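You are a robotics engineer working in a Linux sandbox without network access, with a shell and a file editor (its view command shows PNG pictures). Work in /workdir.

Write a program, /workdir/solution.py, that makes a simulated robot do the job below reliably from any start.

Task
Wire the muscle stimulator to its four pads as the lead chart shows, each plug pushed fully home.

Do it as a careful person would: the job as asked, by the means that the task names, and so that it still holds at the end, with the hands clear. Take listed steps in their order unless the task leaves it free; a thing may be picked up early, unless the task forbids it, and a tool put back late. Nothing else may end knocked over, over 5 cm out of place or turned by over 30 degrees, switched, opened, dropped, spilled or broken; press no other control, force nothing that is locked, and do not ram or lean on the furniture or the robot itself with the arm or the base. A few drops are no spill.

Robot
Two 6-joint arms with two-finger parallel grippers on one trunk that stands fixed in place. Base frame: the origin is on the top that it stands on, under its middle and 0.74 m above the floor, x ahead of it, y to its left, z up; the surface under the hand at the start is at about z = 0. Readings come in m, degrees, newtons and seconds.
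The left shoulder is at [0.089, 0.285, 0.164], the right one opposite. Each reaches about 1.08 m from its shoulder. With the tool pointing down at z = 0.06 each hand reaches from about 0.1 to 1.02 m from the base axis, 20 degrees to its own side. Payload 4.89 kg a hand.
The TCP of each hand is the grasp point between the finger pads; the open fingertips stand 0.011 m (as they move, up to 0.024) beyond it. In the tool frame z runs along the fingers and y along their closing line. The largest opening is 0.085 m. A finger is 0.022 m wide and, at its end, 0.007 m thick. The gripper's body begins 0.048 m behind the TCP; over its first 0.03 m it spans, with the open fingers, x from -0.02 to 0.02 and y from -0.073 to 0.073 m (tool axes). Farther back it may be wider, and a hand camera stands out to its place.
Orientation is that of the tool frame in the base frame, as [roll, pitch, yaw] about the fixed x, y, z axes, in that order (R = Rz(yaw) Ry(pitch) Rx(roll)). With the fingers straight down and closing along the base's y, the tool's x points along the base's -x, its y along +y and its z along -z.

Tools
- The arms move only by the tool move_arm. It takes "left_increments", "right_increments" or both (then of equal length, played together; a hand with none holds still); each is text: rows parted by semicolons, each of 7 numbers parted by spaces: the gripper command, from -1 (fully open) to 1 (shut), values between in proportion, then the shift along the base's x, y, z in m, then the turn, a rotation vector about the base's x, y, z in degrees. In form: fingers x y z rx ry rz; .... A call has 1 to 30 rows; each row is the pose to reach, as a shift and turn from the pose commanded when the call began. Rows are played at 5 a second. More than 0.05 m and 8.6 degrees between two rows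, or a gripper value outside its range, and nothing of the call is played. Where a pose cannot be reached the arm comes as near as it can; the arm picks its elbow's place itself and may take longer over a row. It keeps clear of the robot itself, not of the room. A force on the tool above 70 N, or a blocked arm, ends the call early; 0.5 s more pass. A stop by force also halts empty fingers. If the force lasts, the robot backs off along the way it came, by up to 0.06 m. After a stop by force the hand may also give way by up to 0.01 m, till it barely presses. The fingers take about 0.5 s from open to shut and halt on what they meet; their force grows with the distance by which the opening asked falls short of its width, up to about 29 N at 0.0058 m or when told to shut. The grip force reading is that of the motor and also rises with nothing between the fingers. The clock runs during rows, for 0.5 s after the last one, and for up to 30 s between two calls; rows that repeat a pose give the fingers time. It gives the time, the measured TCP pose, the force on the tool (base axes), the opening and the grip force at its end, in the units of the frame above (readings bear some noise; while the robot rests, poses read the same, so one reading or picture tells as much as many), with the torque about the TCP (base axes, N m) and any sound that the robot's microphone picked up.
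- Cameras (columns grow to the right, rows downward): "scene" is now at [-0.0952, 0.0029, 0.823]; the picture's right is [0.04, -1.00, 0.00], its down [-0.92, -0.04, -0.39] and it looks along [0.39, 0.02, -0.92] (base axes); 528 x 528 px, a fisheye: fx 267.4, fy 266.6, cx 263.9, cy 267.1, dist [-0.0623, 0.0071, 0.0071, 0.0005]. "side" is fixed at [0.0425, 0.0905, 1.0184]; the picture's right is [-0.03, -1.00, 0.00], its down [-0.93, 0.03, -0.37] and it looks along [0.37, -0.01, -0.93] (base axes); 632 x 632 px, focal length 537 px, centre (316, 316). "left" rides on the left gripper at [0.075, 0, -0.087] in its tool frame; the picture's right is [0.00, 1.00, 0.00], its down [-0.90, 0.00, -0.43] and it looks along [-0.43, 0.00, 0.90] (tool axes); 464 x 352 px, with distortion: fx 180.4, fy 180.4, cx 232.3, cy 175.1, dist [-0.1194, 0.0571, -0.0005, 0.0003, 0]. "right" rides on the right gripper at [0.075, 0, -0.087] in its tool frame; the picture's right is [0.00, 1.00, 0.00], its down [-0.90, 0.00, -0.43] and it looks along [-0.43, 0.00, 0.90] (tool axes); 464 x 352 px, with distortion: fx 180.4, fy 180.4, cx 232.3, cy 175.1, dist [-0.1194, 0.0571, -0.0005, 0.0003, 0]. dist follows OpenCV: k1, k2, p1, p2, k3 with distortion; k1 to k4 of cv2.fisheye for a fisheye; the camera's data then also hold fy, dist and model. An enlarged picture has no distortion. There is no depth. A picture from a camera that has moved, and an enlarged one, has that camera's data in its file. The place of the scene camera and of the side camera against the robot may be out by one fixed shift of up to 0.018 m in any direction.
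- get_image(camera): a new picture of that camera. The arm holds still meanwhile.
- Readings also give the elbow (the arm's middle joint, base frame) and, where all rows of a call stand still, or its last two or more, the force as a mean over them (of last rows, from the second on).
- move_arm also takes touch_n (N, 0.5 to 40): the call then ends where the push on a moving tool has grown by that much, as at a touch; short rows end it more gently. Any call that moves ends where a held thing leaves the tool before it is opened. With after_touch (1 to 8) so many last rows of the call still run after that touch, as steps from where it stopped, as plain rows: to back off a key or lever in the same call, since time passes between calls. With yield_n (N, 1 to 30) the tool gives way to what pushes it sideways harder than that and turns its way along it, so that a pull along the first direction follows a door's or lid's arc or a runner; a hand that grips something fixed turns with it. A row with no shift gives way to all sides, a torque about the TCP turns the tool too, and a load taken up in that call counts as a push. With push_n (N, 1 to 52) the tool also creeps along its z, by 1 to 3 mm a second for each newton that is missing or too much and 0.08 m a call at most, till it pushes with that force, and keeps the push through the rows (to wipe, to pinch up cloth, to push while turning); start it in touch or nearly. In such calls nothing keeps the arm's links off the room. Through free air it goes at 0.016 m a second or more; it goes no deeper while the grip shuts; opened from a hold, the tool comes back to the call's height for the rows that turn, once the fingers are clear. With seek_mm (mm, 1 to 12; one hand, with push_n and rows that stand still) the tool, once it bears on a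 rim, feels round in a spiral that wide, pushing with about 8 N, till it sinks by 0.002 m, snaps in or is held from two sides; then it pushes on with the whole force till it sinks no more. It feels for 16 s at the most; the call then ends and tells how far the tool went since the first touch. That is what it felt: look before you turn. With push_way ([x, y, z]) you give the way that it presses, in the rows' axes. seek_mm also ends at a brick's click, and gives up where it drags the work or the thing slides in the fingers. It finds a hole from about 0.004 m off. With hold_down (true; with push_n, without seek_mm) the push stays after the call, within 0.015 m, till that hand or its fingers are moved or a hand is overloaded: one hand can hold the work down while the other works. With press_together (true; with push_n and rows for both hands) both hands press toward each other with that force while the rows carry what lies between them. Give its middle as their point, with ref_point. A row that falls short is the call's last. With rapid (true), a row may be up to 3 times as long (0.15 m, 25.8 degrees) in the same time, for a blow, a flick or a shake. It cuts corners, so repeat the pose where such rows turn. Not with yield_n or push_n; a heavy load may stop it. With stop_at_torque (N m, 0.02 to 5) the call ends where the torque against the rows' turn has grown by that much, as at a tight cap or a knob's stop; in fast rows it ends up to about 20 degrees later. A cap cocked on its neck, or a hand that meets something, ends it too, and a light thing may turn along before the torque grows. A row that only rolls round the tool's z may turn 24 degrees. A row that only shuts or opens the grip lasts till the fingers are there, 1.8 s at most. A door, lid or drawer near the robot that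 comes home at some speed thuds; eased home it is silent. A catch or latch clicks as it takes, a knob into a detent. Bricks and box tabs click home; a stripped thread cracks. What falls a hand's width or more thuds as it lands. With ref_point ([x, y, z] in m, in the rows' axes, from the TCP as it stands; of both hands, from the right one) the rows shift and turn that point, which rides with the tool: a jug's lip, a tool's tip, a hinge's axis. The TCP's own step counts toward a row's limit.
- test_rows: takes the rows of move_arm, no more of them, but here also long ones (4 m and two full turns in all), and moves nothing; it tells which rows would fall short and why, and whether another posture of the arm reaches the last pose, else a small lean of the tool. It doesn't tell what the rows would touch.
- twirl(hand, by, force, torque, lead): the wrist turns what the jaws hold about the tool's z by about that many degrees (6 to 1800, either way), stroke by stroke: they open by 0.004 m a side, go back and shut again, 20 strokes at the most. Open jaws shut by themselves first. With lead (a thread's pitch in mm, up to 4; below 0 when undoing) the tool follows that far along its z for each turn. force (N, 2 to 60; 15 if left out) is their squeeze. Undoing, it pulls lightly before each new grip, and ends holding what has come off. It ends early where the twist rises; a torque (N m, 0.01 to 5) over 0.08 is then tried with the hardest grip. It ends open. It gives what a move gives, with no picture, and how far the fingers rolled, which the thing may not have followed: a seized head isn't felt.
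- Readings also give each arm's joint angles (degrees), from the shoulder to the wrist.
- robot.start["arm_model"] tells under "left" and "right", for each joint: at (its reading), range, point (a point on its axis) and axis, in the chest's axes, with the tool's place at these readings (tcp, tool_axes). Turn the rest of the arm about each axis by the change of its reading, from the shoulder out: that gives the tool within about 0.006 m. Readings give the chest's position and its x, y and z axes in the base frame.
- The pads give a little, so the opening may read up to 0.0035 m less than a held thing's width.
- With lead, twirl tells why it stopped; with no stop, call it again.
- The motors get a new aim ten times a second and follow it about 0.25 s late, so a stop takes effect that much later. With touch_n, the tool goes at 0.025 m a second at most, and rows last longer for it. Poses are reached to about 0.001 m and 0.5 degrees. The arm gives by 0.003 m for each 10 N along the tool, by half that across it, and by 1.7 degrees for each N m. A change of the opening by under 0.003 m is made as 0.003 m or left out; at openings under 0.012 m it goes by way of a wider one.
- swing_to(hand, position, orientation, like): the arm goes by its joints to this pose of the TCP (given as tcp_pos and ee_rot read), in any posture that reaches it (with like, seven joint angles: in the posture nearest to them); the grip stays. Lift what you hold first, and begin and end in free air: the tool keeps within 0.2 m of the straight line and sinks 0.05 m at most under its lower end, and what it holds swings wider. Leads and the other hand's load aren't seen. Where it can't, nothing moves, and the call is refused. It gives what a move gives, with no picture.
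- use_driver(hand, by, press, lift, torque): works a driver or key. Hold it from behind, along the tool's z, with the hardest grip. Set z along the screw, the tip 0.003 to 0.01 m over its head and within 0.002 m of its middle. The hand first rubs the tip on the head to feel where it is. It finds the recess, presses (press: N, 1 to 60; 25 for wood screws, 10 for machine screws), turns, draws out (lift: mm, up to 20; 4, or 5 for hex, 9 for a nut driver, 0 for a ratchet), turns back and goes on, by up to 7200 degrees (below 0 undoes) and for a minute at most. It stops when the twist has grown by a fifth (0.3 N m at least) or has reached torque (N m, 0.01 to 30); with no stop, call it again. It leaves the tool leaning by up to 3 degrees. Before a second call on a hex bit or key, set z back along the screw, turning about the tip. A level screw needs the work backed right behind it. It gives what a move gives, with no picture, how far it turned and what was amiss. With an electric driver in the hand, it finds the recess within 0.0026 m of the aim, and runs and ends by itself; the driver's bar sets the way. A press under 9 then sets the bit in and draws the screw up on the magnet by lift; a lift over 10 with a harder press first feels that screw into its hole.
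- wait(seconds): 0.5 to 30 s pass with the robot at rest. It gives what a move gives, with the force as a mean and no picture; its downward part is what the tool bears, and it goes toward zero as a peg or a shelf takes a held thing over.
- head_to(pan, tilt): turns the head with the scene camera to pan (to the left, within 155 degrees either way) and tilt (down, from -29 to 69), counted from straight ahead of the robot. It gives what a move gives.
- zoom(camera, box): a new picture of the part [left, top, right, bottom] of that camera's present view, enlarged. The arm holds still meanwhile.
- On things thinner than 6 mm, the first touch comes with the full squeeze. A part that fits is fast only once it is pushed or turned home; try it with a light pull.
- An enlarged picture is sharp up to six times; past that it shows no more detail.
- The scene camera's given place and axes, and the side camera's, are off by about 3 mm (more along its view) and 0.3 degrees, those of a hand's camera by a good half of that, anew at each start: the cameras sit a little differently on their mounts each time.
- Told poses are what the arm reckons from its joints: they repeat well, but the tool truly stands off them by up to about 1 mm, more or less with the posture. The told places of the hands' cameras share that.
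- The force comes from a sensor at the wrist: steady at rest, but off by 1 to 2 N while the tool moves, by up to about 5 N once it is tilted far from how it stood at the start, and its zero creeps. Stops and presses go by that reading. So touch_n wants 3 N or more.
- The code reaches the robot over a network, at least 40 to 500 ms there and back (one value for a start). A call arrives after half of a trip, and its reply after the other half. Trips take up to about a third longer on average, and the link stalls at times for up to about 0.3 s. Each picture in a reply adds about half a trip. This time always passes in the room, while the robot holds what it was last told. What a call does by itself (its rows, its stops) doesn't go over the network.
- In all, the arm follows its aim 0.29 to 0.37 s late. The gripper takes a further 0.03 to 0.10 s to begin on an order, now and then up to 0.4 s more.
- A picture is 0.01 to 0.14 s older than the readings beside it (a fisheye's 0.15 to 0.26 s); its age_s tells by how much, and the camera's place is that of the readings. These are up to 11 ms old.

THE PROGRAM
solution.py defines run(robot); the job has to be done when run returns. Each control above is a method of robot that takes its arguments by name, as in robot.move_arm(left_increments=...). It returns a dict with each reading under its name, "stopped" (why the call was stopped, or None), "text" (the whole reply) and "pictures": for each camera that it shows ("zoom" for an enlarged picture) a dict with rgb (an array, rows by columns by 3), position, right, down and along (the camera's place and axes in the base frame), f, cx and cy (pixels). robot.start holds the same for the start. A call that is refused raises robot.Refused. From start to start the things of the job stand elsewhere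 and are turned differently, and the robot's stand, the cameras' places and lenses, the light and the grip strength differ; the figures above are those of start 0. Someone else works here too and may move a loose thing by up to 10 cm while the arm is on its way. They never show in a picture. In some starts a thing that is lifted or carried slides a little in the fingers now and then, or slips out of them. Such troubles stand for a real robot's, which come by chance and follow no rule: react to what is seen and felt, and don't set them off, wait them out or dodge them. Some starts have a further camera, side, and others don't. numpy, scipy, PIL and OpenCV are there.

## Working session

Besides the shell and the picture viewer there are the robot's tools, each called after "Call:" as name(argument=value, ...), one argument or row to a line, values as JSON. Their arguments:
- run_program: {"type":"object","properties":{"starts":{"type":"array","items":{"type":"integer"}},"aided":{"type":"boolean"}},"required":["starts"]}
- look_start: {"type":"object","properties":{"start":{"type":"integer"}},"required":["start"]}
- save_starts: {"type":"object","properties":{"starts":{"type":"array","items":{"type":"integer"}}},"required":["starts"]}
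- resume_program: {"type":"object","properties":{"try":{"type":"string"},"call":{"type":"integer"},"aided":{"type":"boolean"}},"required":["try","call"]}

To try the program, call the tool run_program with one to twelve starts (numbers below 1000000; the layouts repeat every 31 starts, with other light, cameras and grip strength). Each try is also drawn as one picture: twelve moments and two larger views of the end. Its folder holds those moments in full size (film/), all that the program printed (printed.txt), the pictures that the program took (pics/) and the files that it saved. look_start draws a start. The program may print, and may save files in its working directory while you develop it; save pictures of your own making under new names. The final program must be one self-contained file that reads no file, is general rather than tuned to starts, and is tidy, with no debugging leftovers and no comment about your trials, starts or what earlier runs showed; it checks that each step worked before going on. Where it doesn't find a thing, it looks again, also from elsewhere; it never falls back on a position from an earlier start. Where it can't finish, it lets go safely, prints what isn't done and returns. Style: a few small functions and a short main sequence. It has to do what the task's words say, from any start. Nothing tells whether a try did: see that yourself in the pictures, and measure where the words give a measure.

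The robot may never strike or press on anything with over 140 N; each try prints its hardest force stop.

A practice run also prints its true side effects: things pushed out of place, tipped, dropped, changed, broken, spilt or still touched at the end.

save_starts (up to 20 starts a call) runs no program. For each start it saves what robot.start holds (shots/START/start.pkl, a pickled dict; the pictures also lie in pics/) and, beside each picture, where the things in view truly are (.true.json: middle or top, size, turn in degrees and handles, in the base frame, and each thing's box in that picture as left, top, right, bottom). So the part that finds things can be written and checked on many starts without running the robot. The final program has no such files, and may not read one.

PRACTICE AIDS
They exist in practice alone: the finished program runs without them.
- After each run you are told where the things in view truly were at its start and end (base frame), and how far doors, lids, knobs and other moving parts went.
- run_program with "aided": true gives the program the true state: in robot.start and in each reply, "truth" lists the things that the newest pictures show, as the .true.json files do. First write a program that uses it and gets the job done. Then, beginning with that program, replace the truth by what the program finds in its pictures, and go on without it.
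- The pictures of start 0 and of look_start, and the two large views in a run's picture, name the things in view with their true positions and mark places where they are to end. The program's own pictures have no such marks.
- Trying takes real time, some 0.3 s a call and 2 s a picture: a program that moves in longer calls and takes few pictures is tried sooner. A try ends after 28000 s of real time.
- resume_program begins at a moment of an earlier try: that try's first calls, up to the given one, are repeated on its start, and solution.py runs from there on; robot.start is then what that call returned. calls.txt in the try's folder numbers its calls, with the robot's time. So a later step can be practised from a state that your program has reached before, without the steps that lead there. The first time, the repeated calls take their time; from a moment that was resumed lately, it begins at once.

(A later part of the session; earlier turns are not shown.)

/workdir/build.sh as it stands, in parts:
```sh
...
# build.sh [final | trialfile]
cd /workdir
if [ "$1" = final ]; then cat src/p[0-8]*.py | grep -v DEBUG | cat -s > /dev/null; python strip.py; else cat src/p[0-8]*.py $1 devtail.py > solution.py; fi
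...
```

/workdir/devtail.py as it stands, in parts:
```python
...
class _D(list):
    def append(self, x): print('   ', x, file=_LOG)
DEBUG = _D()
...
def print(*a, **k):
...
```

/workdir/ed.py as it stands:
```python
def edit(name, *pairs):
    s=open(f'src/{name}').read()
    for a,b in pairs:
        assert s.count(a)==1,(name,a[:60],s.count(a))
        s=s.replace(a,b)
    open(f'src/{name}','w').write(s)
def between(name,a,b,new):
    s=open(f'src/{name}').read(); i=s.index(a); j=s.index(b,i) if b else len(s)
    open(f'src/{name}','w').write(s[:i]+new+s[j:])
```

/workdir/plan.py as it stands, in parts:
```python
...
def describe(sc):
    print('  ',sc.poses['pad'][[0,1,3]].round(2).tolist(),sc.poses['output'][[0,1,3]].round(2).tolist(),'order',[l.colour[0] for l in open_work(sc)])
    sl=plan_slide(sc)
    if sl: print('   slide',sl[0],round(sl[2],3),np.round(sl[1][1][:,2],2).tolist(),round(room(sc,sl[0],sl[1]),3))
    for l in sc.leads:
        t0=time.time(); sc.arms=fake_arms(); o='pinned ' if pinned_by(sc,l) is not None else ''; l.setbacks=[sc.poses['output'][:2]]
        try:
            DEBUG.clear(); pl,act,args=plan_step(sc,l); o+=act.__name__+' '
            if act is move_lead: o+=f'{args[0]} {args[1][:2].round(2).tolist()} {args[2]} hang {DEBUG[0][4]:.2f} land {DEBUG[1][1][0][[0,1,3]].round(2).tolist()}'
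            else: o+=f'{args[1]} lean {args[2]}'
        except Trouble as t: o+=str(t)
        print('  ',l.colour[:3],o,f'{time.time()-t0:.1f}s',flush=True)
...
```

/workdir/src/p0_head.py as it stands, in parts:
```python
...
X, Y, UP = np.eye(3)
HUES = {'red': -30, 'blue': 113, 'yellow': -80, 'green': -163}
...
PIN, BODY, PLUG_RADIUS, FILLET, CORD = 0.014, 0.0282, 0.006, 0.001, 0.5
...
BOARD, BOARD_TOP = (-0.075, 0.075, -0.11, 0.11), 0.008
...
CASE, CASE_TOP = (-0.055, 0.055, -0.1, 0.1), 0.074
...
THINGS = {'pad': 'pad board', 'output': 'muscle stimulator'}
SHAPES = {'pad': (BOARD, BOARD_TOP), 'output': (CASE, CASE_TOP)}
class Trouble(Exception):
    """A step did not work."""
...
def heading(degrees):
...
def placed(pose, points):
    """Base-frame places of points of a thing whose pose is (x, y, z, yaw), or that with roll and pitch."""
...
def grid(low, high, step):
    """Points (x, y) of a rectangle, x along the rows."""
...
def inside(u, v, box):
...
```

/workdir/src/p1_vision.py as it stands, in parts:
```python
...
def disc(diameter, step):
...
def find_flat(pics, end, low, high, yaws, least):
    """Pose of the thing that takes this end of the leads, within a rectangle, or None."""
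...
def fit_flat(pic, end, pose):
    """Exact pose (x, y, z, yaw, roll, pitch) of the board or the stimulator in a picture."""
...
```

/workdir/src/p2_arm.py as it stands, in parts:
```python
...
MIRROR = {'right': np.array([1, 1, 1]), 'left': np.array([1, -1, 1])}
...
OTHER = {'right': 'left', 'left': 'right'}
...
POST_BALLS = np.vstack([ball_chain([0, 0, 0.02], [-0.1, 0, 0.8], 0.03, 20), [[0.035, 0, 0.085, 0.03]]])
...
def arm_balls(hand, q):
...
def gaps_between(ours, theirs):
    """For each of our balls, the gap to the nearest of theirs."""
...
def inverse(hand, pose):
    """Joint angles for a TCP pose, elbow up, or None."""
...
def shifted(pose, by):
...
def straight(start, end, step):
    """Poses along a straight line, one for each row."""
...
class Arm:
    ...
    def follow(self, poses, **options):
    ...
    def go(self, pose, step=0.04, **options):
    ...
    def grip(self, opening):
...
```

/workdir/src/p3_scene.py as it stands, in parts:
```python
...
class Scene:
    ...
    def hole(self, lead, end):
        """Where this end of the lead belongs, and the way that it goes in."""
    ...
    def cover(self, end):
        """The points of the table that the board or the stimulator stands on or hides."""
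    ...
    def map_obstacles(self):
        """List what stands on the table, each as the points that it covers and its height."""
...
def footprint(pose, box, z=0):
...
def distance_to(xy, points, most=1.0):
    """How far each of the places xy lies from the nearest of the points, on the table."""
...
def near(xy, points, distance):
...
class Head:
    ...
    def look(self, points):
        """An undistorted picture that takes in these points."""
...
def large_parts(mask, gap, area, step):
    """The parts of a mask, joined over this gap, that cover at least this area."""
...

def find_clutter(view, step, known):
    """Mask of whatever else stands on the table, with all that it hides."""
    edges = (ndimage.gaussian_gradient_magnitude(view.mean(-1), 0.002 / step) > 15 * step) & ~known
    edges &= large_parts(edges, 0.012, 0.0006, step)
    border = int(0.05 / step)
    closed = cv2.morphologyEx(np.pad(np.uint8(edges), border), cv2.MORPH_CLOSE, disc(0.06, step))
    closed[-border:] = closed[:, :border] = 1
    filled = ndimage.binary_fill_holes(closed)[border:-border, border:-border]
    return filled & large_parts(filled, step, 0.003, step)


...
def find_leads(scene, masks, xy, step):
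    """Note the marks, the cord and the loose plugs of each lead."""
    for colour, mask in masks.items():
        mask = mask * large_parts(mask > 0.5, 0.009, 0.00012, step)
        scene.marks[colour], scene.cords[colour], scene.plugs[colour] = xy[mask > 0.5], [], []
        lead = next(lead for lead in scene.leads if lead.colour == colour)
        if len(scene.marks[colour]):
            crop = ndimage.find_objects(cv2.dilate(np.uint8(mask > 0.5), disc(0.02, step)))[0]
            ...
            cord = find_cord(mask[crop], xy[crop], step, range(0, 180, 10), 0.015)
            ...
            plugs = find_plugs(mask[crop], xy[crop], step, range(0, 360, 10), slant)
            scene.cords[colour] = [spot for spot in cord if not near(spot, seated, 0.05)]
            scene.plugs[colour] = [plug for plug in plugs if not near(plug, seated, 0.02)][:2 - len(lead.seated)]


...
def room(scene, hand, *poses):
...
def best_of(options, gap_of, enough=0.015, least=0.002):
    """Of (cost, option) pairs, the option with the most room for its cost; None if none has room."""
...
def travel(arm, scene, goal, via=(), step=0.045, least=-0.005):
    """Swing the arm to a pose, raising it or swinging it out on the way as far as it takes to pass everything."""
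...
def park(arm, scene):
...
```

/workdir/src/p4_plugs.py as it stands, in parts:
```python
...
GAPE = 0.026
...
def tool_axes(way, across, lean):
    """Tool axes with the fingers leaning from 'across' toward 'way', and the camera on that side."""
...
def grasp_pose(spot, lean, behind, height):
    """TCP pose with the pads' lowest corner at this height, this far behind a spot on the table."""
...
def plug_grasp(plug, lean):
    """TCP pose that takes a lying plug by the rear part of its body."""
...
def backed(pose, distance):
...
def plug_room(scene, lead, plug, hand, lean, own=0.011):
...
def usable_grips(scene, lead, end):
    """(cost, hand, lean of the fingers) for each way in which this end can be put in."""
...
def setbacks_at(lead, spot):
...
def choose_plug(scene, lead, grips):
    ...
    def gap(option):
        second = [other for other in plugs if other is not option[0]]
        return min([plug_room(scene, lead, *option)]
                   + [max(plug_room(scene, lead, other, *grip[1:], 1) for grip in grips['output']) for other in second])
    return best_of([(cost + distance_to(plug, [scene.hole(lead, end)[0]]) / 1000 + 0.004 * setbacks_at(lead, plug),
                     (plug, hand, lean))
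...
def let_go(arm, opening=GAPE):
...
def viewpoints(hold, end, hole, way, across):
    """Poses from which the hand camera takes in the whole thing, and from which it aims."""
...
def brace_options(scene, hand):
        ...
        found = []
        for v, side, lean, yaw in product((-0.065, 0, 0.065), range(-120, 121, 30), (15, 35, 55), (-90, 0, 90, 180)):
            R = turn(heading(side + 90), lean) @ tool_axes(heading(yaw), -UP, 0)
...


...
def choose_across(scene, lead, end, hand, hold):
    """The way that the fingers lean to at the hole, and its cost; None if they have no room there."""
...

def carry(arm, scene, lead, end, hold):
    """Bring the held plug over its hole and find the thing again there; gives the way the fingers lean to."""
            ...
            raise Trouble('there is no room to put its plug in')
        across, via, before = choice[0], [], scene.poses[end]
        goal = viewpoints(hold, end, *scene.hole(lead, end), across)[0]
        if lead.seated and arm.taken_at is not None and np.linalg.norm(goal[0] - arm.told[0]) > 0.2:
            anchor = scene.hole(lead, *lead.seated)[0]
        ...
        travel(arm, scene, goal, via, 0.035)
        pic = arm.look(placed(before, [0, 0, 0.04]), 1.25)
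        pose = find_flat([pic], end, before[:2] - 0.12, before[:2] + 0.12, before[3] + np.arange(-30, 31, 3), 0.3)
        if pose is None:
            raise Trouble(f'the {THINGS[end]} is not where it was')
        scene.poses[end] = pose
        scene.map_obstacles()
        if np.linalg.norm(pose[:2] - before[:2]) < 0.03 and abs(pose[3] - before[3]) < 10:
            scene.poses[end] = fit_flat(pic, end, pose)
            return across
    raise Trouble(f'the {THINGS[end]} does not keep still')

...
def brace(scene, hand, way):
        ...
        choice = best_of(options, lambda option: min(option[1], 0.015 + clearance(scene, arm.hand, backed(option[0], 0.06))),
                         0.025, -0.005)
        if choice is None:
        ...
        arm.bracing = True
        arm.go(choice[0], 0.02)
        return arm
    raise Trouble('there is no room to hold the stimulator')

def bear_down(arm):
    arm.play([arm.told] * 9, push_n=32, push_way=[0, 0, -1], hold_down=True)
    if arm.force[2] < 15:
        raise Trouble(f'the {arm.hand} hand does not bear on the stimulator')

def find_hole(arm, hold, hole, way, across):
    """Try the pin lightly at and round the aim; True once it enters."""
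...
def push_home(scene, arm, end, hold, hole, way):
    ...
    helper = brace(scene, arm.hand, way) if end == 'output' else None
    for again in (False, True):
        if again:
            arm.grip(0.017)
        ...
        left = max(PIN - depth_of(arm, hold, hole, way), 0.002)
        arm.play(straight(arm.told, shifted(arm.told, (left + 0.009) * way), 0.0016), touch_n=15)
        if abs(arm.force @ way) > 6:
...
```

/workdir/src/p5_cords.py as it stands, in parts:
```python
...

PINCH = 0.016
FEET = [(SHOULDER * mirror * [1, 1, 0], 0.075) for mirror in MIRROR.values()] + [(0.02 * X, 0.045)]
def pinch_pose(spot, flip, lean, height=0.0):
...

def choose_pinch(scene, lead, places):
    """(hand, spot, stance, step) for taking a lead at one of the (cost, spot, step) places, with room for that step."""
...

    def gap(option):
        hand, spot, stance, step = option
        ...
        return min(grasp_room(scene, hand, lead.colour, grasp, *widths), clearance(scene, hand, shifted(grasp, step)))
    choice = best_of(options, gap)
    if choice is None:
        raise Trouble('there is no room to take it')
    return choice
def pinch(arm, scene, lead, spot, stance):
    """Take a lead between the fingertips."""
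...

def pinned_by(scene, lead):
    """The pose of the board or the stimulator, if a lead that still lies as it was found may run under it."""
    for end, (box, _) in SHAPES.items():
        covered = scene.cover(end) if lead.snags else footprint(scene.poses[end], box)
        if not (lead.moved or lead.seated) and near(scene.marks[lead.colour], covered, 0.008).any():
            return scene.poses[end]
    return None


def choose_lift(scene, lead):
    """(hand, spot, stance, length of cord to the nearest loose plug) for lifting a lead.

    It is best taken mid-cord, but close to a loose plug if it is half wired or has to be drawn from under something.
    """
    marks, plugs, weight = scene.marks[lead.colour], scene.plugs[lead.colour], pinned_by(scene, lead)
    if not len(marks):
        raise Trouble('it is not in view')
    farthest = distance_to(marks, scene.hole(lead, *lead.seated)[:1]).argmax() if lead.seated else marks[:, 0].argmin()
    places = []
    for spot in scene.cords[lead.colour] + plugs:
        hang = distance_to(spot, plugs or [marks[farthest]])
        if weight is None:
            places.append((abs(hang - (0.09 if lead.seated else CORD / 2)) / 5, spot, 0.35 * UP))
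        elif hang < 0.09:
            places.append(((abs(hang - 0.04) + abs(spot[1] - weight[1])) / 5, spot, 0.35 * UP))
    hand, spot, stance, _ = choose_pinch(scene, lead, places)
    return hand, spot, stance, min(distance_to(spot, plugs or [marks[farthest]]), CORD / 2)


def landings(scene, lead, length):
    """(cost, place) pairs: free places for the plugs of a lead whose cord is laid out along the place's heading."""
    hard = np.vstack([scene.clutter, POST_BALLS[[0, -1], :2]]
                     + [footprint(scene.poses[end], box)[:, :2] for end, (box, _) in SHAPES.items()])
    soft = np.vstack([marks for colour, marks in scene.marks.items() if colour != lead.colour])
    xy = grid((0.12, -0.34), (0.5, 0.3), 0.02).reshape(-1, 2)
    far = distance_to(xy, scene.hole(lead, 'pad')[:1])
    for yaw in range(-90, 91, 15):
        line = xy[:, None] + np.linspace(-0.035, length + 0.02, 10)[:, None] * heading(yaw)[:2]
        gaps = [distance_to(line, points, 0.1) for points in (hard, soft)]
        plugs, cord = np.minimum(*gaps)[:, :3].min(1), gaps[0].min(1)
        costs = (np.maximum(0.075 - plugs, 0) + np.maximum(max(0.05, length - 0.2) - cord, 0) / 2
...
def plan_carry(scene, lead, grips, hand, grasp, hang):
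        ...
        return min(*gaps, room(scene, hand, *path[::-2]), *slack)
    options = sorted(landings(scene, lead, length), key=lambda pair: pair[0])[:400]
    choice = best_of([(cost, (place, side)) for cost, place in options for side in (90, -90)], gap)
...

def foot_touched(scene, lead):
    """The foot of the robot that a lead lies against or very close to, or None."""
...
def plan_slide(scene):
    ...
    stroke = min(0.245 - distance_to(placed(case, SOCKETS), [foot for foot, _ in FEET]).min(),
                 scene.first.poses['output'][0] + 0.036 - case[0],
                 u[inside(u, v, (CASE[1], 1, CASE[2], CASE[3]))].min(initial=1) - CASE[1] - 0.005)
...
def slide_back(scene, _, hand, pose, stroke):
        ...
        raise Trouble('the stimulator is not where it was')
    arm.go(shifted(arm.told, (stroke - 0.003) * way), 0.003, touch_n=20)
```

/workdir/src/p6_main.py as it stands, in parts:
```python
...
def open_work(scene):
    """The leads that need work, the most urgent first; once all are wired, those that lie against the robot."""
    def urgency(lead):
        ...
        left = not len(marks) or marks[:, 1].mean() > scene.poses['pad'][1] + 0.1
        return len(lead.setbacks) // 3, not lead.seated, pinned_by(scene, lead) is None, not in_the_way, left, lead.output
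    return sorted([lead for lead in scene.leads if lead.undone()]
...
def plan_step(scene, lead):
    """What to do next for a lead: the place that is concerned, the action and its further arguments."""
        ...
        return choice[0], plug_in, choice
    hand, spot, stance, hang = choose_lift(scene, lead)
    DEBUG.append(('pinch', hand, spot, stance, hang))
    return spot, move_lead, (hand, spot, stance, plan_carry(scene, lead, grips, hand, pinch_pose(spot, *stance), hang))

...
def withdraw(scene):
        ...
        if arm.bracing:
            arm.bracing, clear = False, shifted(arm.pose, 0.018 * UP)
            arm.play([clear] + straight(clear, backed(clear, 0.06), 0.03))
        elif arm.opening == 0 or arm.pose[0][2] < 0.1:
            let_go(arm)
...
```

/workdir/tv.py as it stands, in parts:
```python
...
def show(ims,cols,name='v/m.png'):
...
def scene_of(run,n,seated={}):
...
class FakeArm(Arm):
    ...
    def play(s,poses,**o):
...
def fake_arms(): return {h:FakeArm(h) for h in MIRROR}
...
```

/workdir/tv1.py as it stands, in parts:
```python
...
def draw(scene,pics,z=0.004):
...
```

```bash
cd /workdir && cp -r src src_022 && cat > /tmp/e.py <<'E'
import sys; sys.path.insert(0,'/workdir')
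from ed import *
edit('p3_scene.py',
("""            scene.cords[colour] = [spot for spot in cord if not near(spot, seated, 0.05)]
""","""            scene.cords[colour] = [spot for spot in cord if not near(spot, seated, 0.05) and not near(spot, plugs, 0.03)]
"""))
edit('p4_plugs.py',
("for v, side, lean, yaw in product((-0.065, 0, 0.065), range(-120, 121, 30), (15, 35, 55), (-90, 0, 90, 180)):",
 "for v, side, lean, yaw in product((-0.075, 0, 0.075), range(-120, 121, 30), (15, 35, 55, 68), (-90, 0, 90, 180)):"),
("""def carry(arm, scene, lead, end, hold):""",
'''def locate(arm, scene, end):
    """Find the board or the stimulator with a hand camera; True if it is about where it was."""
    before = scene.poses[end]
    pic = arm.look(placed(before, [0, 0, 0.04]), 1.25)
    pose = find_flat([pic], end, before[:2] - 0.12, before[:2] + 0.12, before[3] + np.arange(-30, 31, 3), 0.3)
    if pose is None:
        raise Trouble(f'the {THINGS[end]} is not where it was')
    still = np.linalg.norm(pose[:2] - before[:2]) < 0.03 and abs(pose[3] - before[3]) < 10
    scene.poses[end] = fit_flat(pic, end, pose) if still else pose
    scene.map_obstacles()
    return still


def carry(arm, scene, lead, end, hold):'''),
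("""        across, via, before = choice[0], [], scene.poses[end]
        goal = viewpoints(hold, end, *scene.hole(lead, end), across)[0]
""","""        goal, via = viewpoints(hold, end, *scene.hole(lead, end), choice[0])[0], []
"""),
("""        pic = arm.look(placed(before, [0, 0, 0.04]), 1.25)
        pose = find_flat([pic], end, before[:2] - 0.12, before[:2] + 0.12, before[3] + np.arange(-30, 31, 3), 0.3)
        if pose is None:
            raise Trouble(f'the {THINGS[end]} is not where it was')
        scene.poses[end] = pose
        scene.map_obstacles()
        if np.linalg.norm(pose[:2] - before[:2]) < 0.03 and abs(pose[3] - before[3]) < 10:
            scene.poses[end] = fit_flat(pic, end, pose)
            return across
""","""        if locate(arm, scene, end):
            better = choose_across(scene, lead, end, arm.hand, hold) if end == 'output' else None
            return (better if better and better[0] @ choice[0] > 0.9 else choice)[0]
"""),
("                         0.025, -0.005)","                         0.025, -0.012)"),
("""        arm.go(choice[0], 0.02)
        return arm""","""        arm.play(straight(arm.told, choice[0], 0.02))
        return arm"""),
("""def bear_down(arm):
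    arm.play([arm.told] * 9, push_n=32, push_way=[0, 0, -1], hold_down=True)
""",'''def bear_down(arm, drag=0):
    """Press on the stimulator's top and keep pressing, perhaps drawing it along."""
    poses = [arm.told] * 8 + straight(arm.told, shifted(arm.told, drag), 0.002)
    arm.play(poses, push_n=32, push_way=[0, 0, -1], hold_down=True)
'''),
("""def find_hole(""","""def ease_off(arm):
    arm.bracing, clear = False, shifted(arm.pose, 0.018 * UP)
    arm.play([clear] + straight(clear, backed(clear, 0.06), 0.03))


def find_hole("""),
("""    for again in (False, True):
        if again:""","""    for again, force in enumerate((17, 25, 32)):
        if again:"""),
("0.0016), touch_n=15)","0.0016), touch_n=force)"),
)
between('p5_cords.py','PINCH = 0.016','FEET','PINCH = 0.02\n')
between('p5_cords.py','def choose_pinch','    def gap(option)','''def choose_pinch(scene, lead, places, hands=tuple(MIRROR)):
    """(hand, spot, stance, step) for taking a lead at one of the (cost, spot, step) places, with room for that step."""
    stances = list(product((0, 180), (0, -20, 20), (0, -20, 20, -35, 35)))
    options = [(cost + (abs(lean) + abs(twist)) / 4000 + 0.004 * (spot[1] * MIRROR[hand][1] > 0.15)
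                + 0.02 * setbacks_at(lead, spot), (hand, spot, (flip + twist, lean), step))
               for (cost, spot, step), hand, (flip, twist, lean) in product(places, hands, stances)]

''')
edit('p5_cords.py',("    choice = best_of(options, gap)\n    if choice is None:\n        raise Trouble('there is no room to take it')","    choice = best_of(options, gap, least=-0.002)\n    if choice is None:\n        raise Trouble('there is no room to take it')"))
between('p5_cords.py','def pinned_by','def foot_touched','''def pinned_by(scene, lead):
    """The end ('pad', 'output') whose thing may stand on the cord of a lead that lies as it was found; or None."""
    if lead.moved or lead.seated:
        return None
    hidden = scene.cover('output')
    onward = [(spot[:3] + t * heading(spot[3]))[:2] for spot in scene.cords[lead.colour] if near(spot, hidden, 0.025)
              for t in np.linspace(-0.12, 0.12, 25)]
    marks, case = scene.marks[lead.colour], hidden if lead.snags else footprint(scene.poses['output'], CASE)
    if near(np.vstack([marks, *onward]), case, 0.008).any():
        return 'output'
    return 'pad' if near(marks, footprint(scene.poses['pad'], BOARD), 0.008).any() else None


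def choose_lift(scene, lead):
    """(hand, spot, stance, place of the nearest loose plug) for lifting a lead.

    It is best taken mid-cord, but close to a loose plug if it is half wired or has to be drawn from under something.
    """
    marks, plugs, pinned = scene.marks[lead.colour], scene.plugs[lead.colour], pinned_by(scene, lead)
    if not len(marks):
        raise Trouble('it is not in view')
    farthest = distance_to(marks, scene.hole(lead, *lead.seated)[:1]).argmax() if lead.seated else marks[:, 0].argmin()
    ends, places, hands = [placed(plug, 0.005 * X)[:2] for plug in plugs] or [marks[farthest]], [], tuple(MIRROR)
    for spot in scene.cords[lead.colour] + plugs:
        hang = distance_to(spot, ends)
        if not pinned:
            places.append((abs(hang - (0.09 if lead.seated else CORD / 2)) / 5, spot, 0.35 * UP))
        elif hang < 0.13:
            places.append(((abs(hang - 0.04) + abs(spot[1] - scene.poses[pinned][1])) / 5, spot, 0.35 * UP))
    if pinned == 'output':
        hands = ['left' if marks[:, 1].mean() > scene.poses['output'][1] else 'right']
    hand, spot, stance, _ = choose_pinch(scene, lead, places, hands)
    return hand, spot, stance, min(ends, key=lambda end: distance_to(spot, [end]))


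def landings(scene, lead, length):
    """(cost, place) pairs: free places for the plugs of a lead whose cord is laid out along the place's heading."""
    hard = np.vstack([scene.clutter, POST_BALLS[[0, -1], :2]]
                     + [footprint(scene.poses[end], box)[:, :2] for end, (box, _) in SHAPES.items()])
    soft = np.vstack([marks for colour, marks in scene.marks.items() if colour != lead.colour])
    xy = grid((0.12, -0.34), (0.56, 0.3), 0.02).reshape(-1, 2)
    far = distance_to(xy, scene.hole(lead, 'pad')[:1])
    for yaw in range(-120, 121, 15):
        line = xy[:, None] + np.linspace(-0.035, length + 0.02, 10)[:, None] * heading(yaw)[:2]
        gaps = [distance_to(line, points, 0.1) for points in (hard, soft)]
        plugs, cord = np.minimum(*gaps)[:, :3].min(1), gaps[0].min(1)
        costs = (np.maximum(0.075 - plugs, 0) + np.maximum(0.06 - cord, 0) / 2 + np.maximum(far - 0.25, 0) / 10
                 + np.maximum(0.04 - gaps[1], 0).mean(1) / 3 + abs(yaw) / 30000)
        surveyed = inside(line[..., 0], line[..., 1], (0.07, 0.64, -0.46, 0.5)).all(1)
        for k in np.flatnonzero((plugs > 0.035) & (cord > 0.015) & (far < 0.42) & surveyed):
            yield costs[k], np.r_[xy[k], 0, yaw]


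def laying(drop):
    """The hand's way, from the place where a hanging plug is set down, that lays out the cord above it."""
    if drop < 0.35:
        return np.array([[0, 0, drop + 0.04], [drop + 0.02, 0, 0.034]])
    return np.array([[0, 0.03, drop + 0.04], [0.22, 0.03, drop - 0.18], [0.22, -0.03, drop - 0.23], [CORD - drop, -0.03, 0.036]])


def plan_carry(scene, lead, grips, hand, spot, stance, plug):
    """Poses that lift a pinched cord, carry it over everything and lay it out where its plugs can be taken."""
    hang, grasp = min(distance_to(spot, [plug]), CORD / 2), pinch_pose(spot, *stance)
    drop = hang if lead.seated else CORD - hang
    top = next(pose for z in (min(drop + 0.19, 0.6), min(drop + 0.13, 0.52), 0.35)
               if inverse(hand, pose := shifted(grasp, z * UP)) is not None)
    anchors, steps = [scene.hole(lead, end)[0] for end in lead.seated], laying(drop)
    facing = 180 * int((plug - spot[:2]) @ heading(spot[3] + stance[0])[:2] > 0)
    sides = {90: 0, -90: 0} if hang > 0.15 else {facing: 0, facing - 45: 0.003, facing + 45: 0.003, 90: 0.01, -90: 0.01}

    def poses(option):
        place, side = option
        R = tool_axes(heading(place[3] + side), -UP, 0)
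        corners = [top] + [(p, R) for p in placed(place, [[*steps[0, :2], min(top[0][2], 0.54)], *steps])]
        return [pose for a, b in zip(corners, corners[1:]) for pose in straight(a, b, 0.025)]

    def gap(option):
        plugs = [option[0] + [*side * heading(option[0][3] + 90), 180] for side in (-0.025, 0.025)]
        gaps = [max(room(scene, taker, *(backed(plug_grasp(plug, lean), distance) for distance in (0, 0.09)))
                    for _, taker, lean in sorted(choices)[:3]) for plug in plugs for choices in grips.values()]
        if min(gaps) < 0:
            return -1
        path = poses(option)
        slack = [CORD - hang - 0.04 - np.linalg.norm(pose[0] - anchor) for pose in path for anchor in anchors]
        return min(*gaps, room(scene, hand, *path[::-2]), *slack)
    options = sorted(landings(scene, lead, steps[:, 0].max()), key=lambda pair: pair[0])[:300]
    choice = best_of([(cost + sides[side], (place, side)) for cost, place in options for side in sides], gap)
    if choice is None:
        raise Trouble('there is no free place for it')
    DEBUG.append(('landing', choice, hang))
    return [top] + poses(choice)


def tip_up(arm, scene, stroke):
    """Bear on the stimulator's end on this arm's side and draw it outward, so that its other end comes up."""
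    side = -MIRROR[arm.hand][1]

    def over(stance, height):
        case, (veer, lean) = scene.poses['output'], stance
        spot = np.r_[placed(case, [0, side * (CASE[3] - 0.018), 0]), case[3] - side * 90 + veer]
        return grasp_pose(spot, lean, 0, CASE_TOP + height)
    stance = best_of([(abs(veer) / 3000 + abs(lean - 30) / 5000, (veer, lean))
                      for veer, lean in product((0, -25, 25), (30, 15, 45, 58))],
                     lambda stance: room(scene, arm.hand, over(stance, 0.02), over(stance, 0.1)), least=-0.005)
    if stance is None:
        raise Trouble('there is no room to tip the stimulator off it')
    arm.opening = 0.012
    travel(arm, scene, over(stance, 0.1))
    locate(arm, scene, 'output')
    arm.bracing, drag = True, side * stroke * heading(scene.poses['output'][3] + 90)
    arm.go(over(stance, 0.02), 0.02)
    bear_down(arm, drag)
    return drag


def move_lead(scene, lead, hand, spot, stance, path):
    """Lift a lead, feeling whether it snags, and carry it to where its plugs can be taken."""
    arm, helper, tries = scene.arms[hand], scene.arms[OTHER[hand]], min(lead.snags, 2)
    pinned = pinned_by(scene, lead) == 'output'
    pinch(arm, scene, lead, spot, stance)
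    drag = tip_up(helper, scene, 0.014 + 0.005 * tries) if pinned else None
    lead.moved = arm.play(straight(arm.told, path[0], 0.03), touch_n=5 + tries)
    if not lead.moved:
        lead.snags += 1
        arm.play(straight(arm.told, shifted(arm.taken_at, 0.015 * UP), 0.02), touch_n=6)
        let_go(arm, GAPE)
    if pinned:
        bear_down(helper, -drag)
        ease_off(helper)
        park(helper, scene)
    if not lead.moved:
        raise Trouble('it does not come up freely')
    arm.follow(path[1:])
    let_go(arm, GAPE)


''')
edit('p5_cords.py',
("scene.first.poses['output'][0] + 0.036 - case[0]","scene.first.poses['output'][0] + 0.033 - case[0]"),
("    arm.go(shifted(arm.told, (stroke - 0.003) * way), 0.003, touch_n=20)","    arm.go(shifted(arm.told, (stroke + 0.002) * (way + 0.1 * UP)), 0.003, touch_n=35)"))
edit('p6_main.py',
("        return len(lead.setbacks) // 3, not lead.seated, pinned_by(scene, lead) is None, not in_the_way, left, lead.output",
 "        return (len(lead.setbacks) // 3, not lead.seated, not lead.moved, not pinned_by(scene, lead), not in_the_way,\n                left, lead.output)"),
("""    hand, spot, stance, hang = choose_lift(scene, lead)
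    DEBUG.append(('pinch', hand, spot, stance, hang))
    return spot, move_lead, (hand, spot, stance, plan_carry(scene, lead, grips, hand, pinch_pose(spot, *stance), hang))""",
"""    hand, spot, stance, plug = choose_lift(scene, lead)
    DEBUG.append(('pinch', hand, spot, stance, plug, pinned_by(scene, lead)))
    return spot, move_lead, (hand, spot, stance, plan_carry(scene, lead, grips, hand, spot, stance, plug))"""),
("""            arm.bracing, clear = False, shifted(arm.pose, 0.018 * UP)
            arm.play([clear] + straight(clear, backed(clear, 0.06), 0.03))
""","            ease_off(arm)\n"))
E
python /tmp/e.py && sed -i "s/hang {DEBUG\[0\]\[4\]:.2f} land {DEBUG\[1\]\[1\]\[0\]\[\[0,1,3\]\].round(2).tolist()}/hang {DEBUG[1][2]:.2f} land {DEBUG[1][1][0][[0,1,3]].round(2).tolist()} {DEBUG[1][1][1]}/; s/o='pinned ' if pinned_by(sc,l) is not None else ''/o=f'pinned({pinned_by(sc,l)}) ' if pinned_by(sc,l) else ''/" plan.py && cat > /tmp/a.py <<'E'
import sys; sys.path.insert(0,'/workdir')
from plan import *
import tv
for s in map(int,sys.argv[1:]):
    sc,pics=scene_of(f'022_start{s}',6); print('start',s); describe(sc)
E
(python /tmp/a.py 2 11 6 > /tmp/o1 2>&1 &  python /tmp/a.py 14 17 7 > /tmp/o2 2>&1; wait); cat /tmp/o1 /tmp/o2
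```

```text
start 2
   [0.3, 0.26, 6.0] [0.36, 0.5, -3.0] order ['g', 'r', 'b', 'y']
   red pinned(pad) move_lead right [0.16, 0.18] (0, 0) hang 0.06 land [0.14, 0.08, 0.0] 0 1.1s
   blu move_lead left [0.5, -0.0] (0, 35) hang 0.25 land [0.3, 0.04, -30.0] 90 2.3s
   yel there is no free place for it 7.0s
   gre pinned(output) move_lead left [0.25, 0.61] (0, 0) hang 0.06 land [0.12, -0.04, 30.0] 90 6.1s
start 11
   [0.26, 0.15, -3.0] [0.34, 0.4, 0.0] order ['g', 'r', 'b', 'y']
   red plug_in left lean 48 1.2s
   blu move_lead right [0.59, -0.17] (0, 0) hang 0.25 land [0.12, -0.16, 90.0] 90 3.1s
   yel move_lead left [0.54, 0.57] (0, 0) hang 0.25 land [0.12, 0.16, -90.0] -90 3.2s
   gre pinned(output) move_lead left [0.24, 0.43] (0, 20) hang 0.05 land [0.42, 0.14, -105.0] 180 3.3s
start 6
   [0.25, 0.26, 3.0] [0.3, 0.49, -3.0] order ['g', 'r', 'b', 'y']
   slide left 0.033 [0.05, -0.77, -0.64] 0.011
   red plug_in left lean 48 1.0s
   blu move_lead right [0.41, -0.08] (0, 0) hang 0.25 land [0.36, 0.06, -30.0] -90 1.1s
   yel its output is out of reach 0.5s
   gre pinned(output) move_lead left [0.24, 0.65] (0, 0) hang 0.04 land [0.38, 0.06, -15.0] 180 1.1s
start 14
   [0.28, 0.2, 3.0] [0.35, 0.45, 3.0] order ['g', 'r', 'y', 'b']
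   red pinned(pad) move_lead right [0.16, 0.15] (0, 0) hang 0.04 land [0.12, 0.06, 90.0] -45 2.8s
   blu plug_in right lean 48 0.5s
   yel pinned(output) move_lead left [0.2, 0.68] (0, 0) hang 0.05 land [0.16, -0.04, -105.0] 180 2.8s
   gre pinned(output) move_lead left [0.25, 0.54] (-20, -35) hang 0.06 land [0.2, 0.0, -120.0] 180 10.7s
start 17
   [0.3, 0.21, 3.0] [0.4, 0.47, 21.0] order ['r', 'b', 'g', 'y']
   red pinned(pad) move_lead right [0.18, 0.13] (0, 0) hang 0.04 land [0.16, 0.02, 0.0] 180 1.2s
   blu pinned(pad) move_lead right [0.3, -0.04] (0, 0) hang 0.04 land [0.18, -0.02, 0.0] 180 1.4s
   yel move_lead left [0.49, 0.81] (180, 0) hang 0.24 land [0.14, -0.02, 15.0] 90 1.7s
   gre pinned(output) move_lead left [0.27, 0.54] (0, 20) hang 0.00 land [0.48, 0.06, -60.0] 180 3.1s
start 7
   [0.23, 0.15, -3.0] [0.34, 0.4, 0.0] order ['r', 'b', 'y', 'g']
   slide right 0.022 [0.21, 0.17, -0.96] 0.016
   red move_lead right [0.45, 0.08] (180, 0) hang 0.12 land [0.38, 0.12, -90.0] 180 2.5s
   blu plug_in left lean 42 0.8s
   yel move_lead left [0.36, 0.66] (0, 0) hang 0.23 land [0.38, 0.16, -75.0] -90 1.5s
   gre move_lead left [0.55, 0.61] (180, 0) hang 0.24 land [0.4, 0.18, -105.0] -90 1.1s
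```

```bash
cd /workdir && cat > /tmp/a.py <<'E'
import sys; sys.path.insert(0,'/workdir')
from plan import *
sc,pics=scene_of(f'022_start17',6)
im=draw(sc,pics)
step=0.002
for c,col in zip(HUES,((255,0,0),(0,0,255),(255,255,0),(0,255,0))):
    for p in sc.marks[c]: im[int(round((0.66-p[0])/step)),int(round((1.0-p[1])/step))]=col
a=cv2.resize(im[80:280,250:560],None,fx=3,fy=3,interpolation=cv2.INTER_NEAREST)
show([a,cv2.resize(pics[1]['rgb'],(600,600))],2)
sc,pics=scene_of(f'022_start2',6)
l=sc.leads[2]
grips = {end: usable_grips(sc, l, end) for end in THINGS}; print(grips)
print(choose_lift(sc,l))
L=sorted(landings(sc,l,0.27),key=lambda p:p[0]); print(len(L)); print([(round(c,3),p[[0,1,3]].round(2).tolist()) for c,p in L[:300:15]])
E
python /tmp/a.py
```

```text
{'pad': [(0.0015, 'right', 48), (0.0035, 'right', 42), (0.0055, 'right', 55), (0.0075, 'right', 36), (0.001, 'left', 48), (0.003, 'left', 42), (0.0045000000000000005, 'left', 55), (0.01, 'left', 36)], 'output': [(0.0081, 'left', 7), (0.0141, 'left', 16), (0.0041, 'left', -5), (0.0061, 'left', -12), (0.0081, 'left', -20)]}
('left', array([0.5, 0.7, 0. , 0. ]), (0, 0), array([0.3, 0.7]))
221
[(np.float64(0.005), [0.12, -0.02, -90.0]), (np.float64(0.017), [0.16, 0.0, 90.0]), (np.float64(0.022), [0.14, 0.04, 15.0]), (np.float64(0.026), [0.14, 0.28, -90.0]), (np.float64(0.03), [0.12, -0.06, 75.0]), (np.float64(0.033), [0.12, 0.0, 15.0]), (np.float64(0.037), [0.12, 0.28, -60.0]), (np.float64(0.04), [0.14, -0.04, -90.0]), (np.float64(0.044), [0.12, -0.12, 75.0]), (np.float64(0.047), [0.12, -0.02, -15.0]), (np.float64(0.051), [0.12, -0.1, 45.0]), (np.float64(0.054), [0.18, -0.02, 90.0]), (np.float64(0.057), [0.42, 0.22, -90.0]), (np.float64(0.061), [0.42, -0.1, 90.0]), (np.float64(0.067), [0.2, 0.04, 90.0])]
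```

View /workdir/v/m.png

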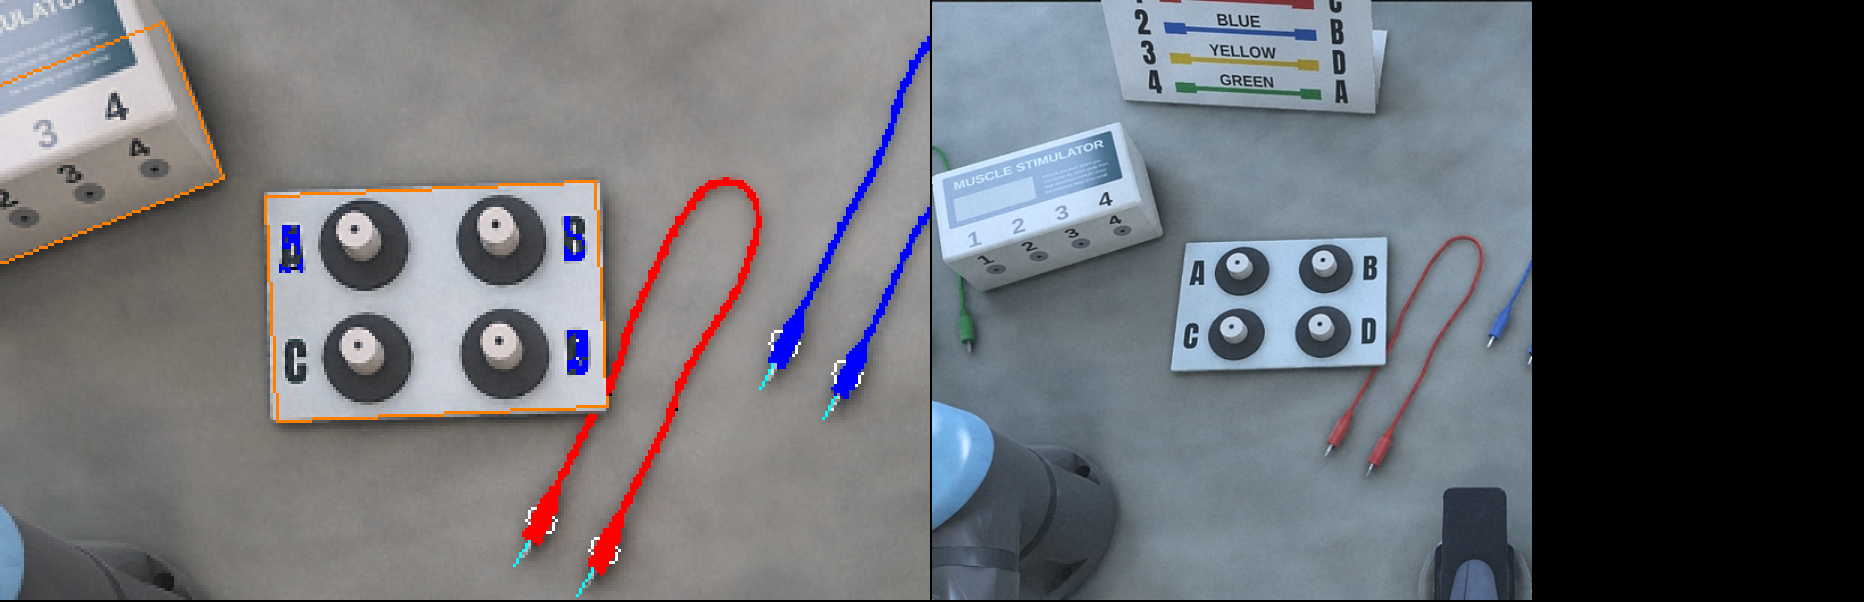

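```bash
cd /workdir && cat > /tmp/e.py <<'E'
import sys; sys.path.insert(0,'/workdir')
from ed import *
edit('p3_scene.py',
("def find_clutter(",'''def long_parts(mask, gap, length, step):
    """The parts of a mask, joined over this gap, that reach over at least this length."""
    parts, _ = ndimage.label(cv2.dilate(np.uint8(mask), disc(gap, step)))
    spans = [np.hypot(*(np.array(parts[box].shape) * step - gap)) for box in ndimage.find_objects(parts)]
    return np.array([0, *spans])[parts] > length


def find_clutter('''),
("mask * large_parts(mask > 0.5, 0.009, 0.00012, step)","mask * long_parts(mask > 0.5, 0.009, 0.044, step)"))
E
python /tmp/e.py; cat > /tmp/a.py <<'E'
import sys; sys.path.insert(0,'/workdir')
from plan import *
np.set_printoptions(precision=2)
sc,pics=scene_of(f'022_start17',6)
print([pinned_by(sc,l) for l in sc.leads])
sc,pics=scene_of(f'022_start2',6)
l=sc.leads[2]
grips = {end: usable_grips(sc, l, end) for end in THINGS}
hand,spot,stance,plug=choose_lift(sc,l)
L=sorted(landings(sc,l,0.27),key=lambda p:p[0])
for c,p in L[:200:8]:
    plugs = [p + [*side * heading(p[3] + 90), 180] for side in (-0.025, 0.025)]
    g = [max(room(sc, taker, *(backed(plug_grasp(plug, lean), distance) for distance in (0, 0.09))) for _, taker, lean in sorted(choices)[:3]) for plug in plugs for choices in grips.values()]
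    R=tool_axes(heading(p[3] + 90), -UP, 0)
    print(round(c,3),p,np.round(g,3),[round(room(sc,hand,(q,R)),3) for q in placed(p,[[0,0,0.46],*laying(0.25)])])
E
python /tmp/a.py
```

```text
['pad', None, None, 'output']
0.005 [  0.12  -0.02   0.   -90.  ] [ 0.02 -0.02 -0.02  0.02] [np.float64(0.103), np.float64(0.083), np.float64(-0.023)]
0.013 [  0.12  -0.04   0.   -90.  ] [ 0.02 -0.01 -0.02  0.03] [np.float64(0.098), np.float64(0.077), np.float64(-0.029)]
0.017 [  0.14   0.02   0.   -15.  ] [-0.01 -0.01  0.03  0.02] [np.float64(0.098), np.float64(0.091), np.float64(0.037)]
0.02 [  0.14   0.     0.   -90.  ] [-0.   -0.01 -0.03  0.03] [np.float64(0.123), np.float64(0.104), np.float64(-0.024)]
0.023 [ 0.14  0.02  0.   15.  ] [ 0.03 -0.    0.03 -0.01] [np.float64(0.1), np.float64(0.087), np.float64(0.002)]
0.025 [  0.12  -0.08   0.   -90.  ] [ 0.01  0.01 -0.02  0.  ] [np.float64(0.091), np.float64(0.072), np.float64(-0.052)]
0.028 [  0.14  -0.02   0.   -90.  ] [-0.   -0.01 -0.03  0.03] [np.float64(0.117), np.float64(0.097), np.float64(-0.025)]
0.029 [  0.12  -0.12   0.   -90.  ] [-0.02  0.02 -0.02 -0.02] [np.float64(0.063), np.float64(0.077), np.float64(-0.062)]
0.031 [ 0.12  0.04  0.   15.  ] [ 0.03 -0.02  0.03 -0.  ] [np.float64(0.092), np.float64(0.071), np.float64(0.022)]
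0.033 [  0.12  -0.16   0.   -90.  ] [-0.05  0.02 -0.02 -0.02] [np.float64(0.04), np.float64(0.085), np.float64(-0.068)]
0.034 [ 0.12 -0.16  0.   90.  ] [-0.02 -0.02  0.02  0.02] [np.float64(0.04), np.float64(0.085), np.float64(0.042)]
0.036 [ 0.14  0.02  0.   90.  ] [ 0.03  0.01  0.03 -0.01] [np.float64(0.073), np.float64(0.052), -1]
0.039 [ 0.16 -0.04  0.   30.  ] [ 0.   -0.02  0.03  0.02] [np.float64(0.114), np.float64(0.087), np.float64(0.014)]
0.04 [ 0.12 -0.1   0.   75.  ] [ 0.   -0.02 -0.01  0.02] [np.float64(0.077), np.float64(0.063), np.float64(0.029)]
0.042 [  0.16   0.3    0.   -75.  ] [ 0.03 -1.    0.01 -1.  ] [-1, -1, np.float64(0.042)]
0.044 [ 0.12 -0.12  0.   75.  ] [-0.01 -0.02  0.    0.02] [np.float64(0.063), np.float64(0.077), np.float64(0.031)]
0.046 [  0.16  -0.02   0.   -15.  ] [-0.04 -0.   -0.    0.01] [np.float64(0.1), np.float64(0.091), np.float64(0.026)]
0.047 [  0.16   0.02   0.   -90.  ] [-0.01  0.01 -0.04  0.03] [np.float64(0.13), np.float64(0.117), np.float64(-0.024)]
0.048 [ 0.14 -0.06  0.   15.  ] [-0.02  0.01  0.01  0.01] [np.float64(0.105), np.float64(0.08), np.float64(0.031)]
0.051 [  0.42   0.28   0.   -90.  ] [-0.   -0.   -0.02 -0.02] [-1, -1, np.float64(0.028)]
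0.053 [  0.2   -0.04   0.   -15.  ] [-0.04 -0.01 -0.02  0.01] [np.float64(0.101), np.float64(0.078), np.float64(0.026)]
0.054 [  0.34  -0.06   0.   -15.  ] [-0.01 -0.03  0.02 -0.01] [np.float64(0.107), np.float64(0.073), np.float64(0.006)]
0.056 [ 0.16  0.    0.   15.  ] [ 0.02  0.01  0.03 -0.01] [np.float64(0.101), np.float64(0.108), np.float64(-0.018)]
0.058 [ 0.12  0.06  0.   15.  ] [ 0.03 -0.02  0.03  0.01] [np.float64(0.097), np.float64(0.077), np.float64(0.014)]
0.06 [ 0.14 -0.08  0.   75.  ] [ 0.   -0.02  0.01  0.01] [np.float64(0.087), np.float64(0.068), np.float64(0.009)]
```

```bash
cd /workdir && cat > /tmp/e.py <<'E'
import sys; sys.path.insert(0,'/workdir')
from ed import *
edit('p5_cords.py',
("""        gaps = [max(room(scene, taker, *(backed(plug_grasp(plug, lean), distance) for distance in (0, 0.09)))
                    for _, taker, lean in sorted(choices)[:3]) for plug in plugs for choices in grips.values()]
        if min(gaps) < 0:
            return -1
        path = poses(option)
""","""        gaps = [[max(room(scene, taker, *(backed(plug_grasp(plug, lean), distance) for distance in (0, 0.09)))
                     for _, taker, lean in sorted(choices)[:4]) for plug in plugs] for choices in grips.values()]
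        if max(gaps[0]) < 0:
            return -1
        path = poses(option)
"""),
("        return min(*gaps, room(scene, hand, *path[::-2]), *slack)","        return min(max(np.min(gaps), 0.003), room(scene, hand, *path[::-2]), *slack)"),
("key=lambda pair: pair[0])[:300]","key=lambda pair: pair[0])[:400]"))
edit('p4_plugs.py',
("""        second = [other for other in plugs if other is not option[0]]
        return min([plug_room(scene, lead, *option)]
                   + [max(plug_room(scene, lead, other, *grip[1:], 1) for grip in grips['output']) for other in second])
""","""        second = [max(plug_room(scene, lead, other, *grip[1:], 1) for grip in grips['output'])
                  for other in plugs if other is not option[0]]
        return min([plug_room(scene, lead, *option)] + [max(gap, 0.003) if lead.moved else gap for gap in second])
"""))
E
python /tmp/e.py; cat > /tmp/a.py <<'E'
import sys; sys.path.insert(0,'/workdir')
from plan import *
for s in map(int,sys.argv[1:]):
    sc,pics=scene_of(f'022_start{s}',6); print('start',s); describe(sc)
    l=open_work(sc)[0]
    if pinned_by(sc,l)=='output':
        l.setbacks=[sc.poses['output'][:2]]; sc.arms=fake_arms(); DEBUG.clear()
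        pl,act,args=plan_step(sc,l)
        import tv
        tv.sight=lambda arm,c,spot,*a: spot; tv.locate=lambda *a: True; tv.FakeArm.width=0.003
        old=tv.bear_down
        def bd(arm,drag=0): print('   bear',arm.hand,arm.pose[0].round(3).tolist(),arm.pose[1][:,2].round(2).tolist(),arm.q.round(),drag, [round(float(gaps_between(arm.balls,arm_balls(args[0],inverse(args[0],p))).min()),3) for p in straight(pinch_pose(args[1],*args[2]),args[3][0],0.1)]); old(arm,drag)
        tv.bear_down=bd
        try: act(sc,l,*args); print('   ok')
        except Trouble as t: print('   TROUBLE',t)
        tv.bear_down=old
E
(python /tmp/a.py 2 11 6 > /tmp/o1 2>&1 &  python /tmp/a.py 14 17 > /tmp/o2 2>&1; wait); cat /tmp/o1 /tmp/o2
```

```text
start 2
   [0.3, 0.26, 6.0] [0.36, 0.5, -3.0] order ['g', 'r', 'b', 'y']
   red pinned(pad) move_lead right [0.16, 0.18] (0, 0) hang 0.06 land [0.14, 0.08, 0.0] 0 1.0s
   blu move_lead left [0.5, -0.0] (0, 35) hang 0.25 land [0.3, 0.04, -30.0] 90 2.7s
   yel move_lead left [0.53, 0.69] (0, 0) hang 0.25 land [0.14, 0.02, 0.0] -90 2.6s
   gre pinned(output) move_lead left [0.25, 0.61] (0, 0) hang 0.06 land [0.14, 0.02, 0.0] 180 5.0s
   bear right [0.353, 0.416, 0.12] [-0.19, 0.46, -0.87] [ 55.  50.  61. 128.  65. 127.] [-0. -0. -0.] [0.036, 0.036, 0.036, 0.036, 0.036, 0.036]
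   bear right [0.352, 0.402, 0.12] [-0.19, 0.46, -0.87] [ 55.  48.  64. 130.  65. 127.] [0. 0. 0.] [0.038, 0.038, 0.038, 0.038, 0.038, 0.038]
   ok
start 11
   [0.26, 0.15, -3.0] [0.34, 0.4, 0.0] order ['g', 'r', 'b', 'y']
   red plug_in left lean 48 1.2s
   blu move_lead right [0.59, -0.17] (0, 0) hang 0.25 land [0.12, -0.16, 90.0] 90 4.1s
   yel move_lead left [0.54, 0.57] (0, 0) hang 0.25 land [0.12, 0.16, -90.0] -90 4.5s
   gre pinned(output) move_lead left [0.24, 0.43] (0, 20) hang 0.05 land [0.42, 0.14, -105.0] 180 4.4s
   bear right [0.342, 0.307, 0.118] [0.0, 0.71, -0.71] [ 51.  36.  99. 173.  63. 150.] [-0. -0. -0.] [0.07, 0.085, 0.085, 0.085, 0.085, 0.085]
   bear right [0.342, 0.293, 0.118] [0.0, 0.71, -0.71] [ 50.  35. 101. 174.  63. 149.] [0. 0. 0.] [0.082, 0.088, 0.088, 0.088, 0.088, 0.088]
   ok
start 6
   [0.25, 0.26, 3.0] [0.3, 0.49, -3.0] order ['g', 'r', 'b', 'y']
   slide left 0.033 [0.05, -0.77, -0.64] 0.011
   red plug_in left lean 48 0.9s
   blu move_lead right [0.41, -0.08] (0, 0) hang 0.25 land [0.36, 0.06, -30.0] -90 1.1s
   yel its output is out of reach 0.5s
   gre pinned(output) move_lead left [0.24, 0.65] (0, 0) hang 0.04 land [0.38, 0.06, -15.0] 180 1.1s
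   TROUBLE there is no room to tip the stimulator off it
start 14
   [0.28, 0.2, 3.0] [0.35, 0.45, 3.0] order ['g', 'r', 'y', 'b']
   red pinned(pad) move_lead right [0.16, 0.15] (0, 0) hang 0.04 land [0.12, 0.14, -75.0] 0 1.2s
   blu plug_in right lean 48 0.5s
   yel pinned(output) move_lead left [0.2, 0.68] (0, 0) hang 0.05 land [0.16, -0.04, -105.0] 180 4.0s
   gre pinned(output) move_lead left [0.25, 0.54] (-20, -35) hang 0.06 land [0.18, -0.02, -105.0] 180 12.3s
   bear right [0.352, 0.375, 0.12] [-0.01, 0.26, -0.97] [ 58.  47.  62. 121.  82. 146.] [ 0. -0. -0.] [0.038, 0.024, 0.026, 0.036, 0.044, 0.044]
   bear right [0.353, 0.361, 0.12] [-0.01, 0.26, -0.97] [ 58.  45.  65. 122.  81. 146.] [-0.  0.  0.] [0.043, 0.032, 0.033, 0.041, 0.054, 0.054]
   ok
start 17
   [0.3, 0.21, 3.0] [0.4, 0.47, 21.0] order ['r', 'g', 'b', 'y']
   red pinned(pad) move_lead right [0.18, 0.13] (0, 0) hang 0.04 land [0.16, 0.02, 0.0] 180 1.1s
   blu plug_in left lean 36 0.7s
   yel move_lead left [0.49, 0.81] (180, 0) hang 0.24 land [0.14, -0.02, 15.0] 90 2.4s
   gre pinned(output) move_lead left [0.27, 0.54] (0, 20) hang 0.00 land [0.48, 0.04, -60.0] 180 4.8s
```

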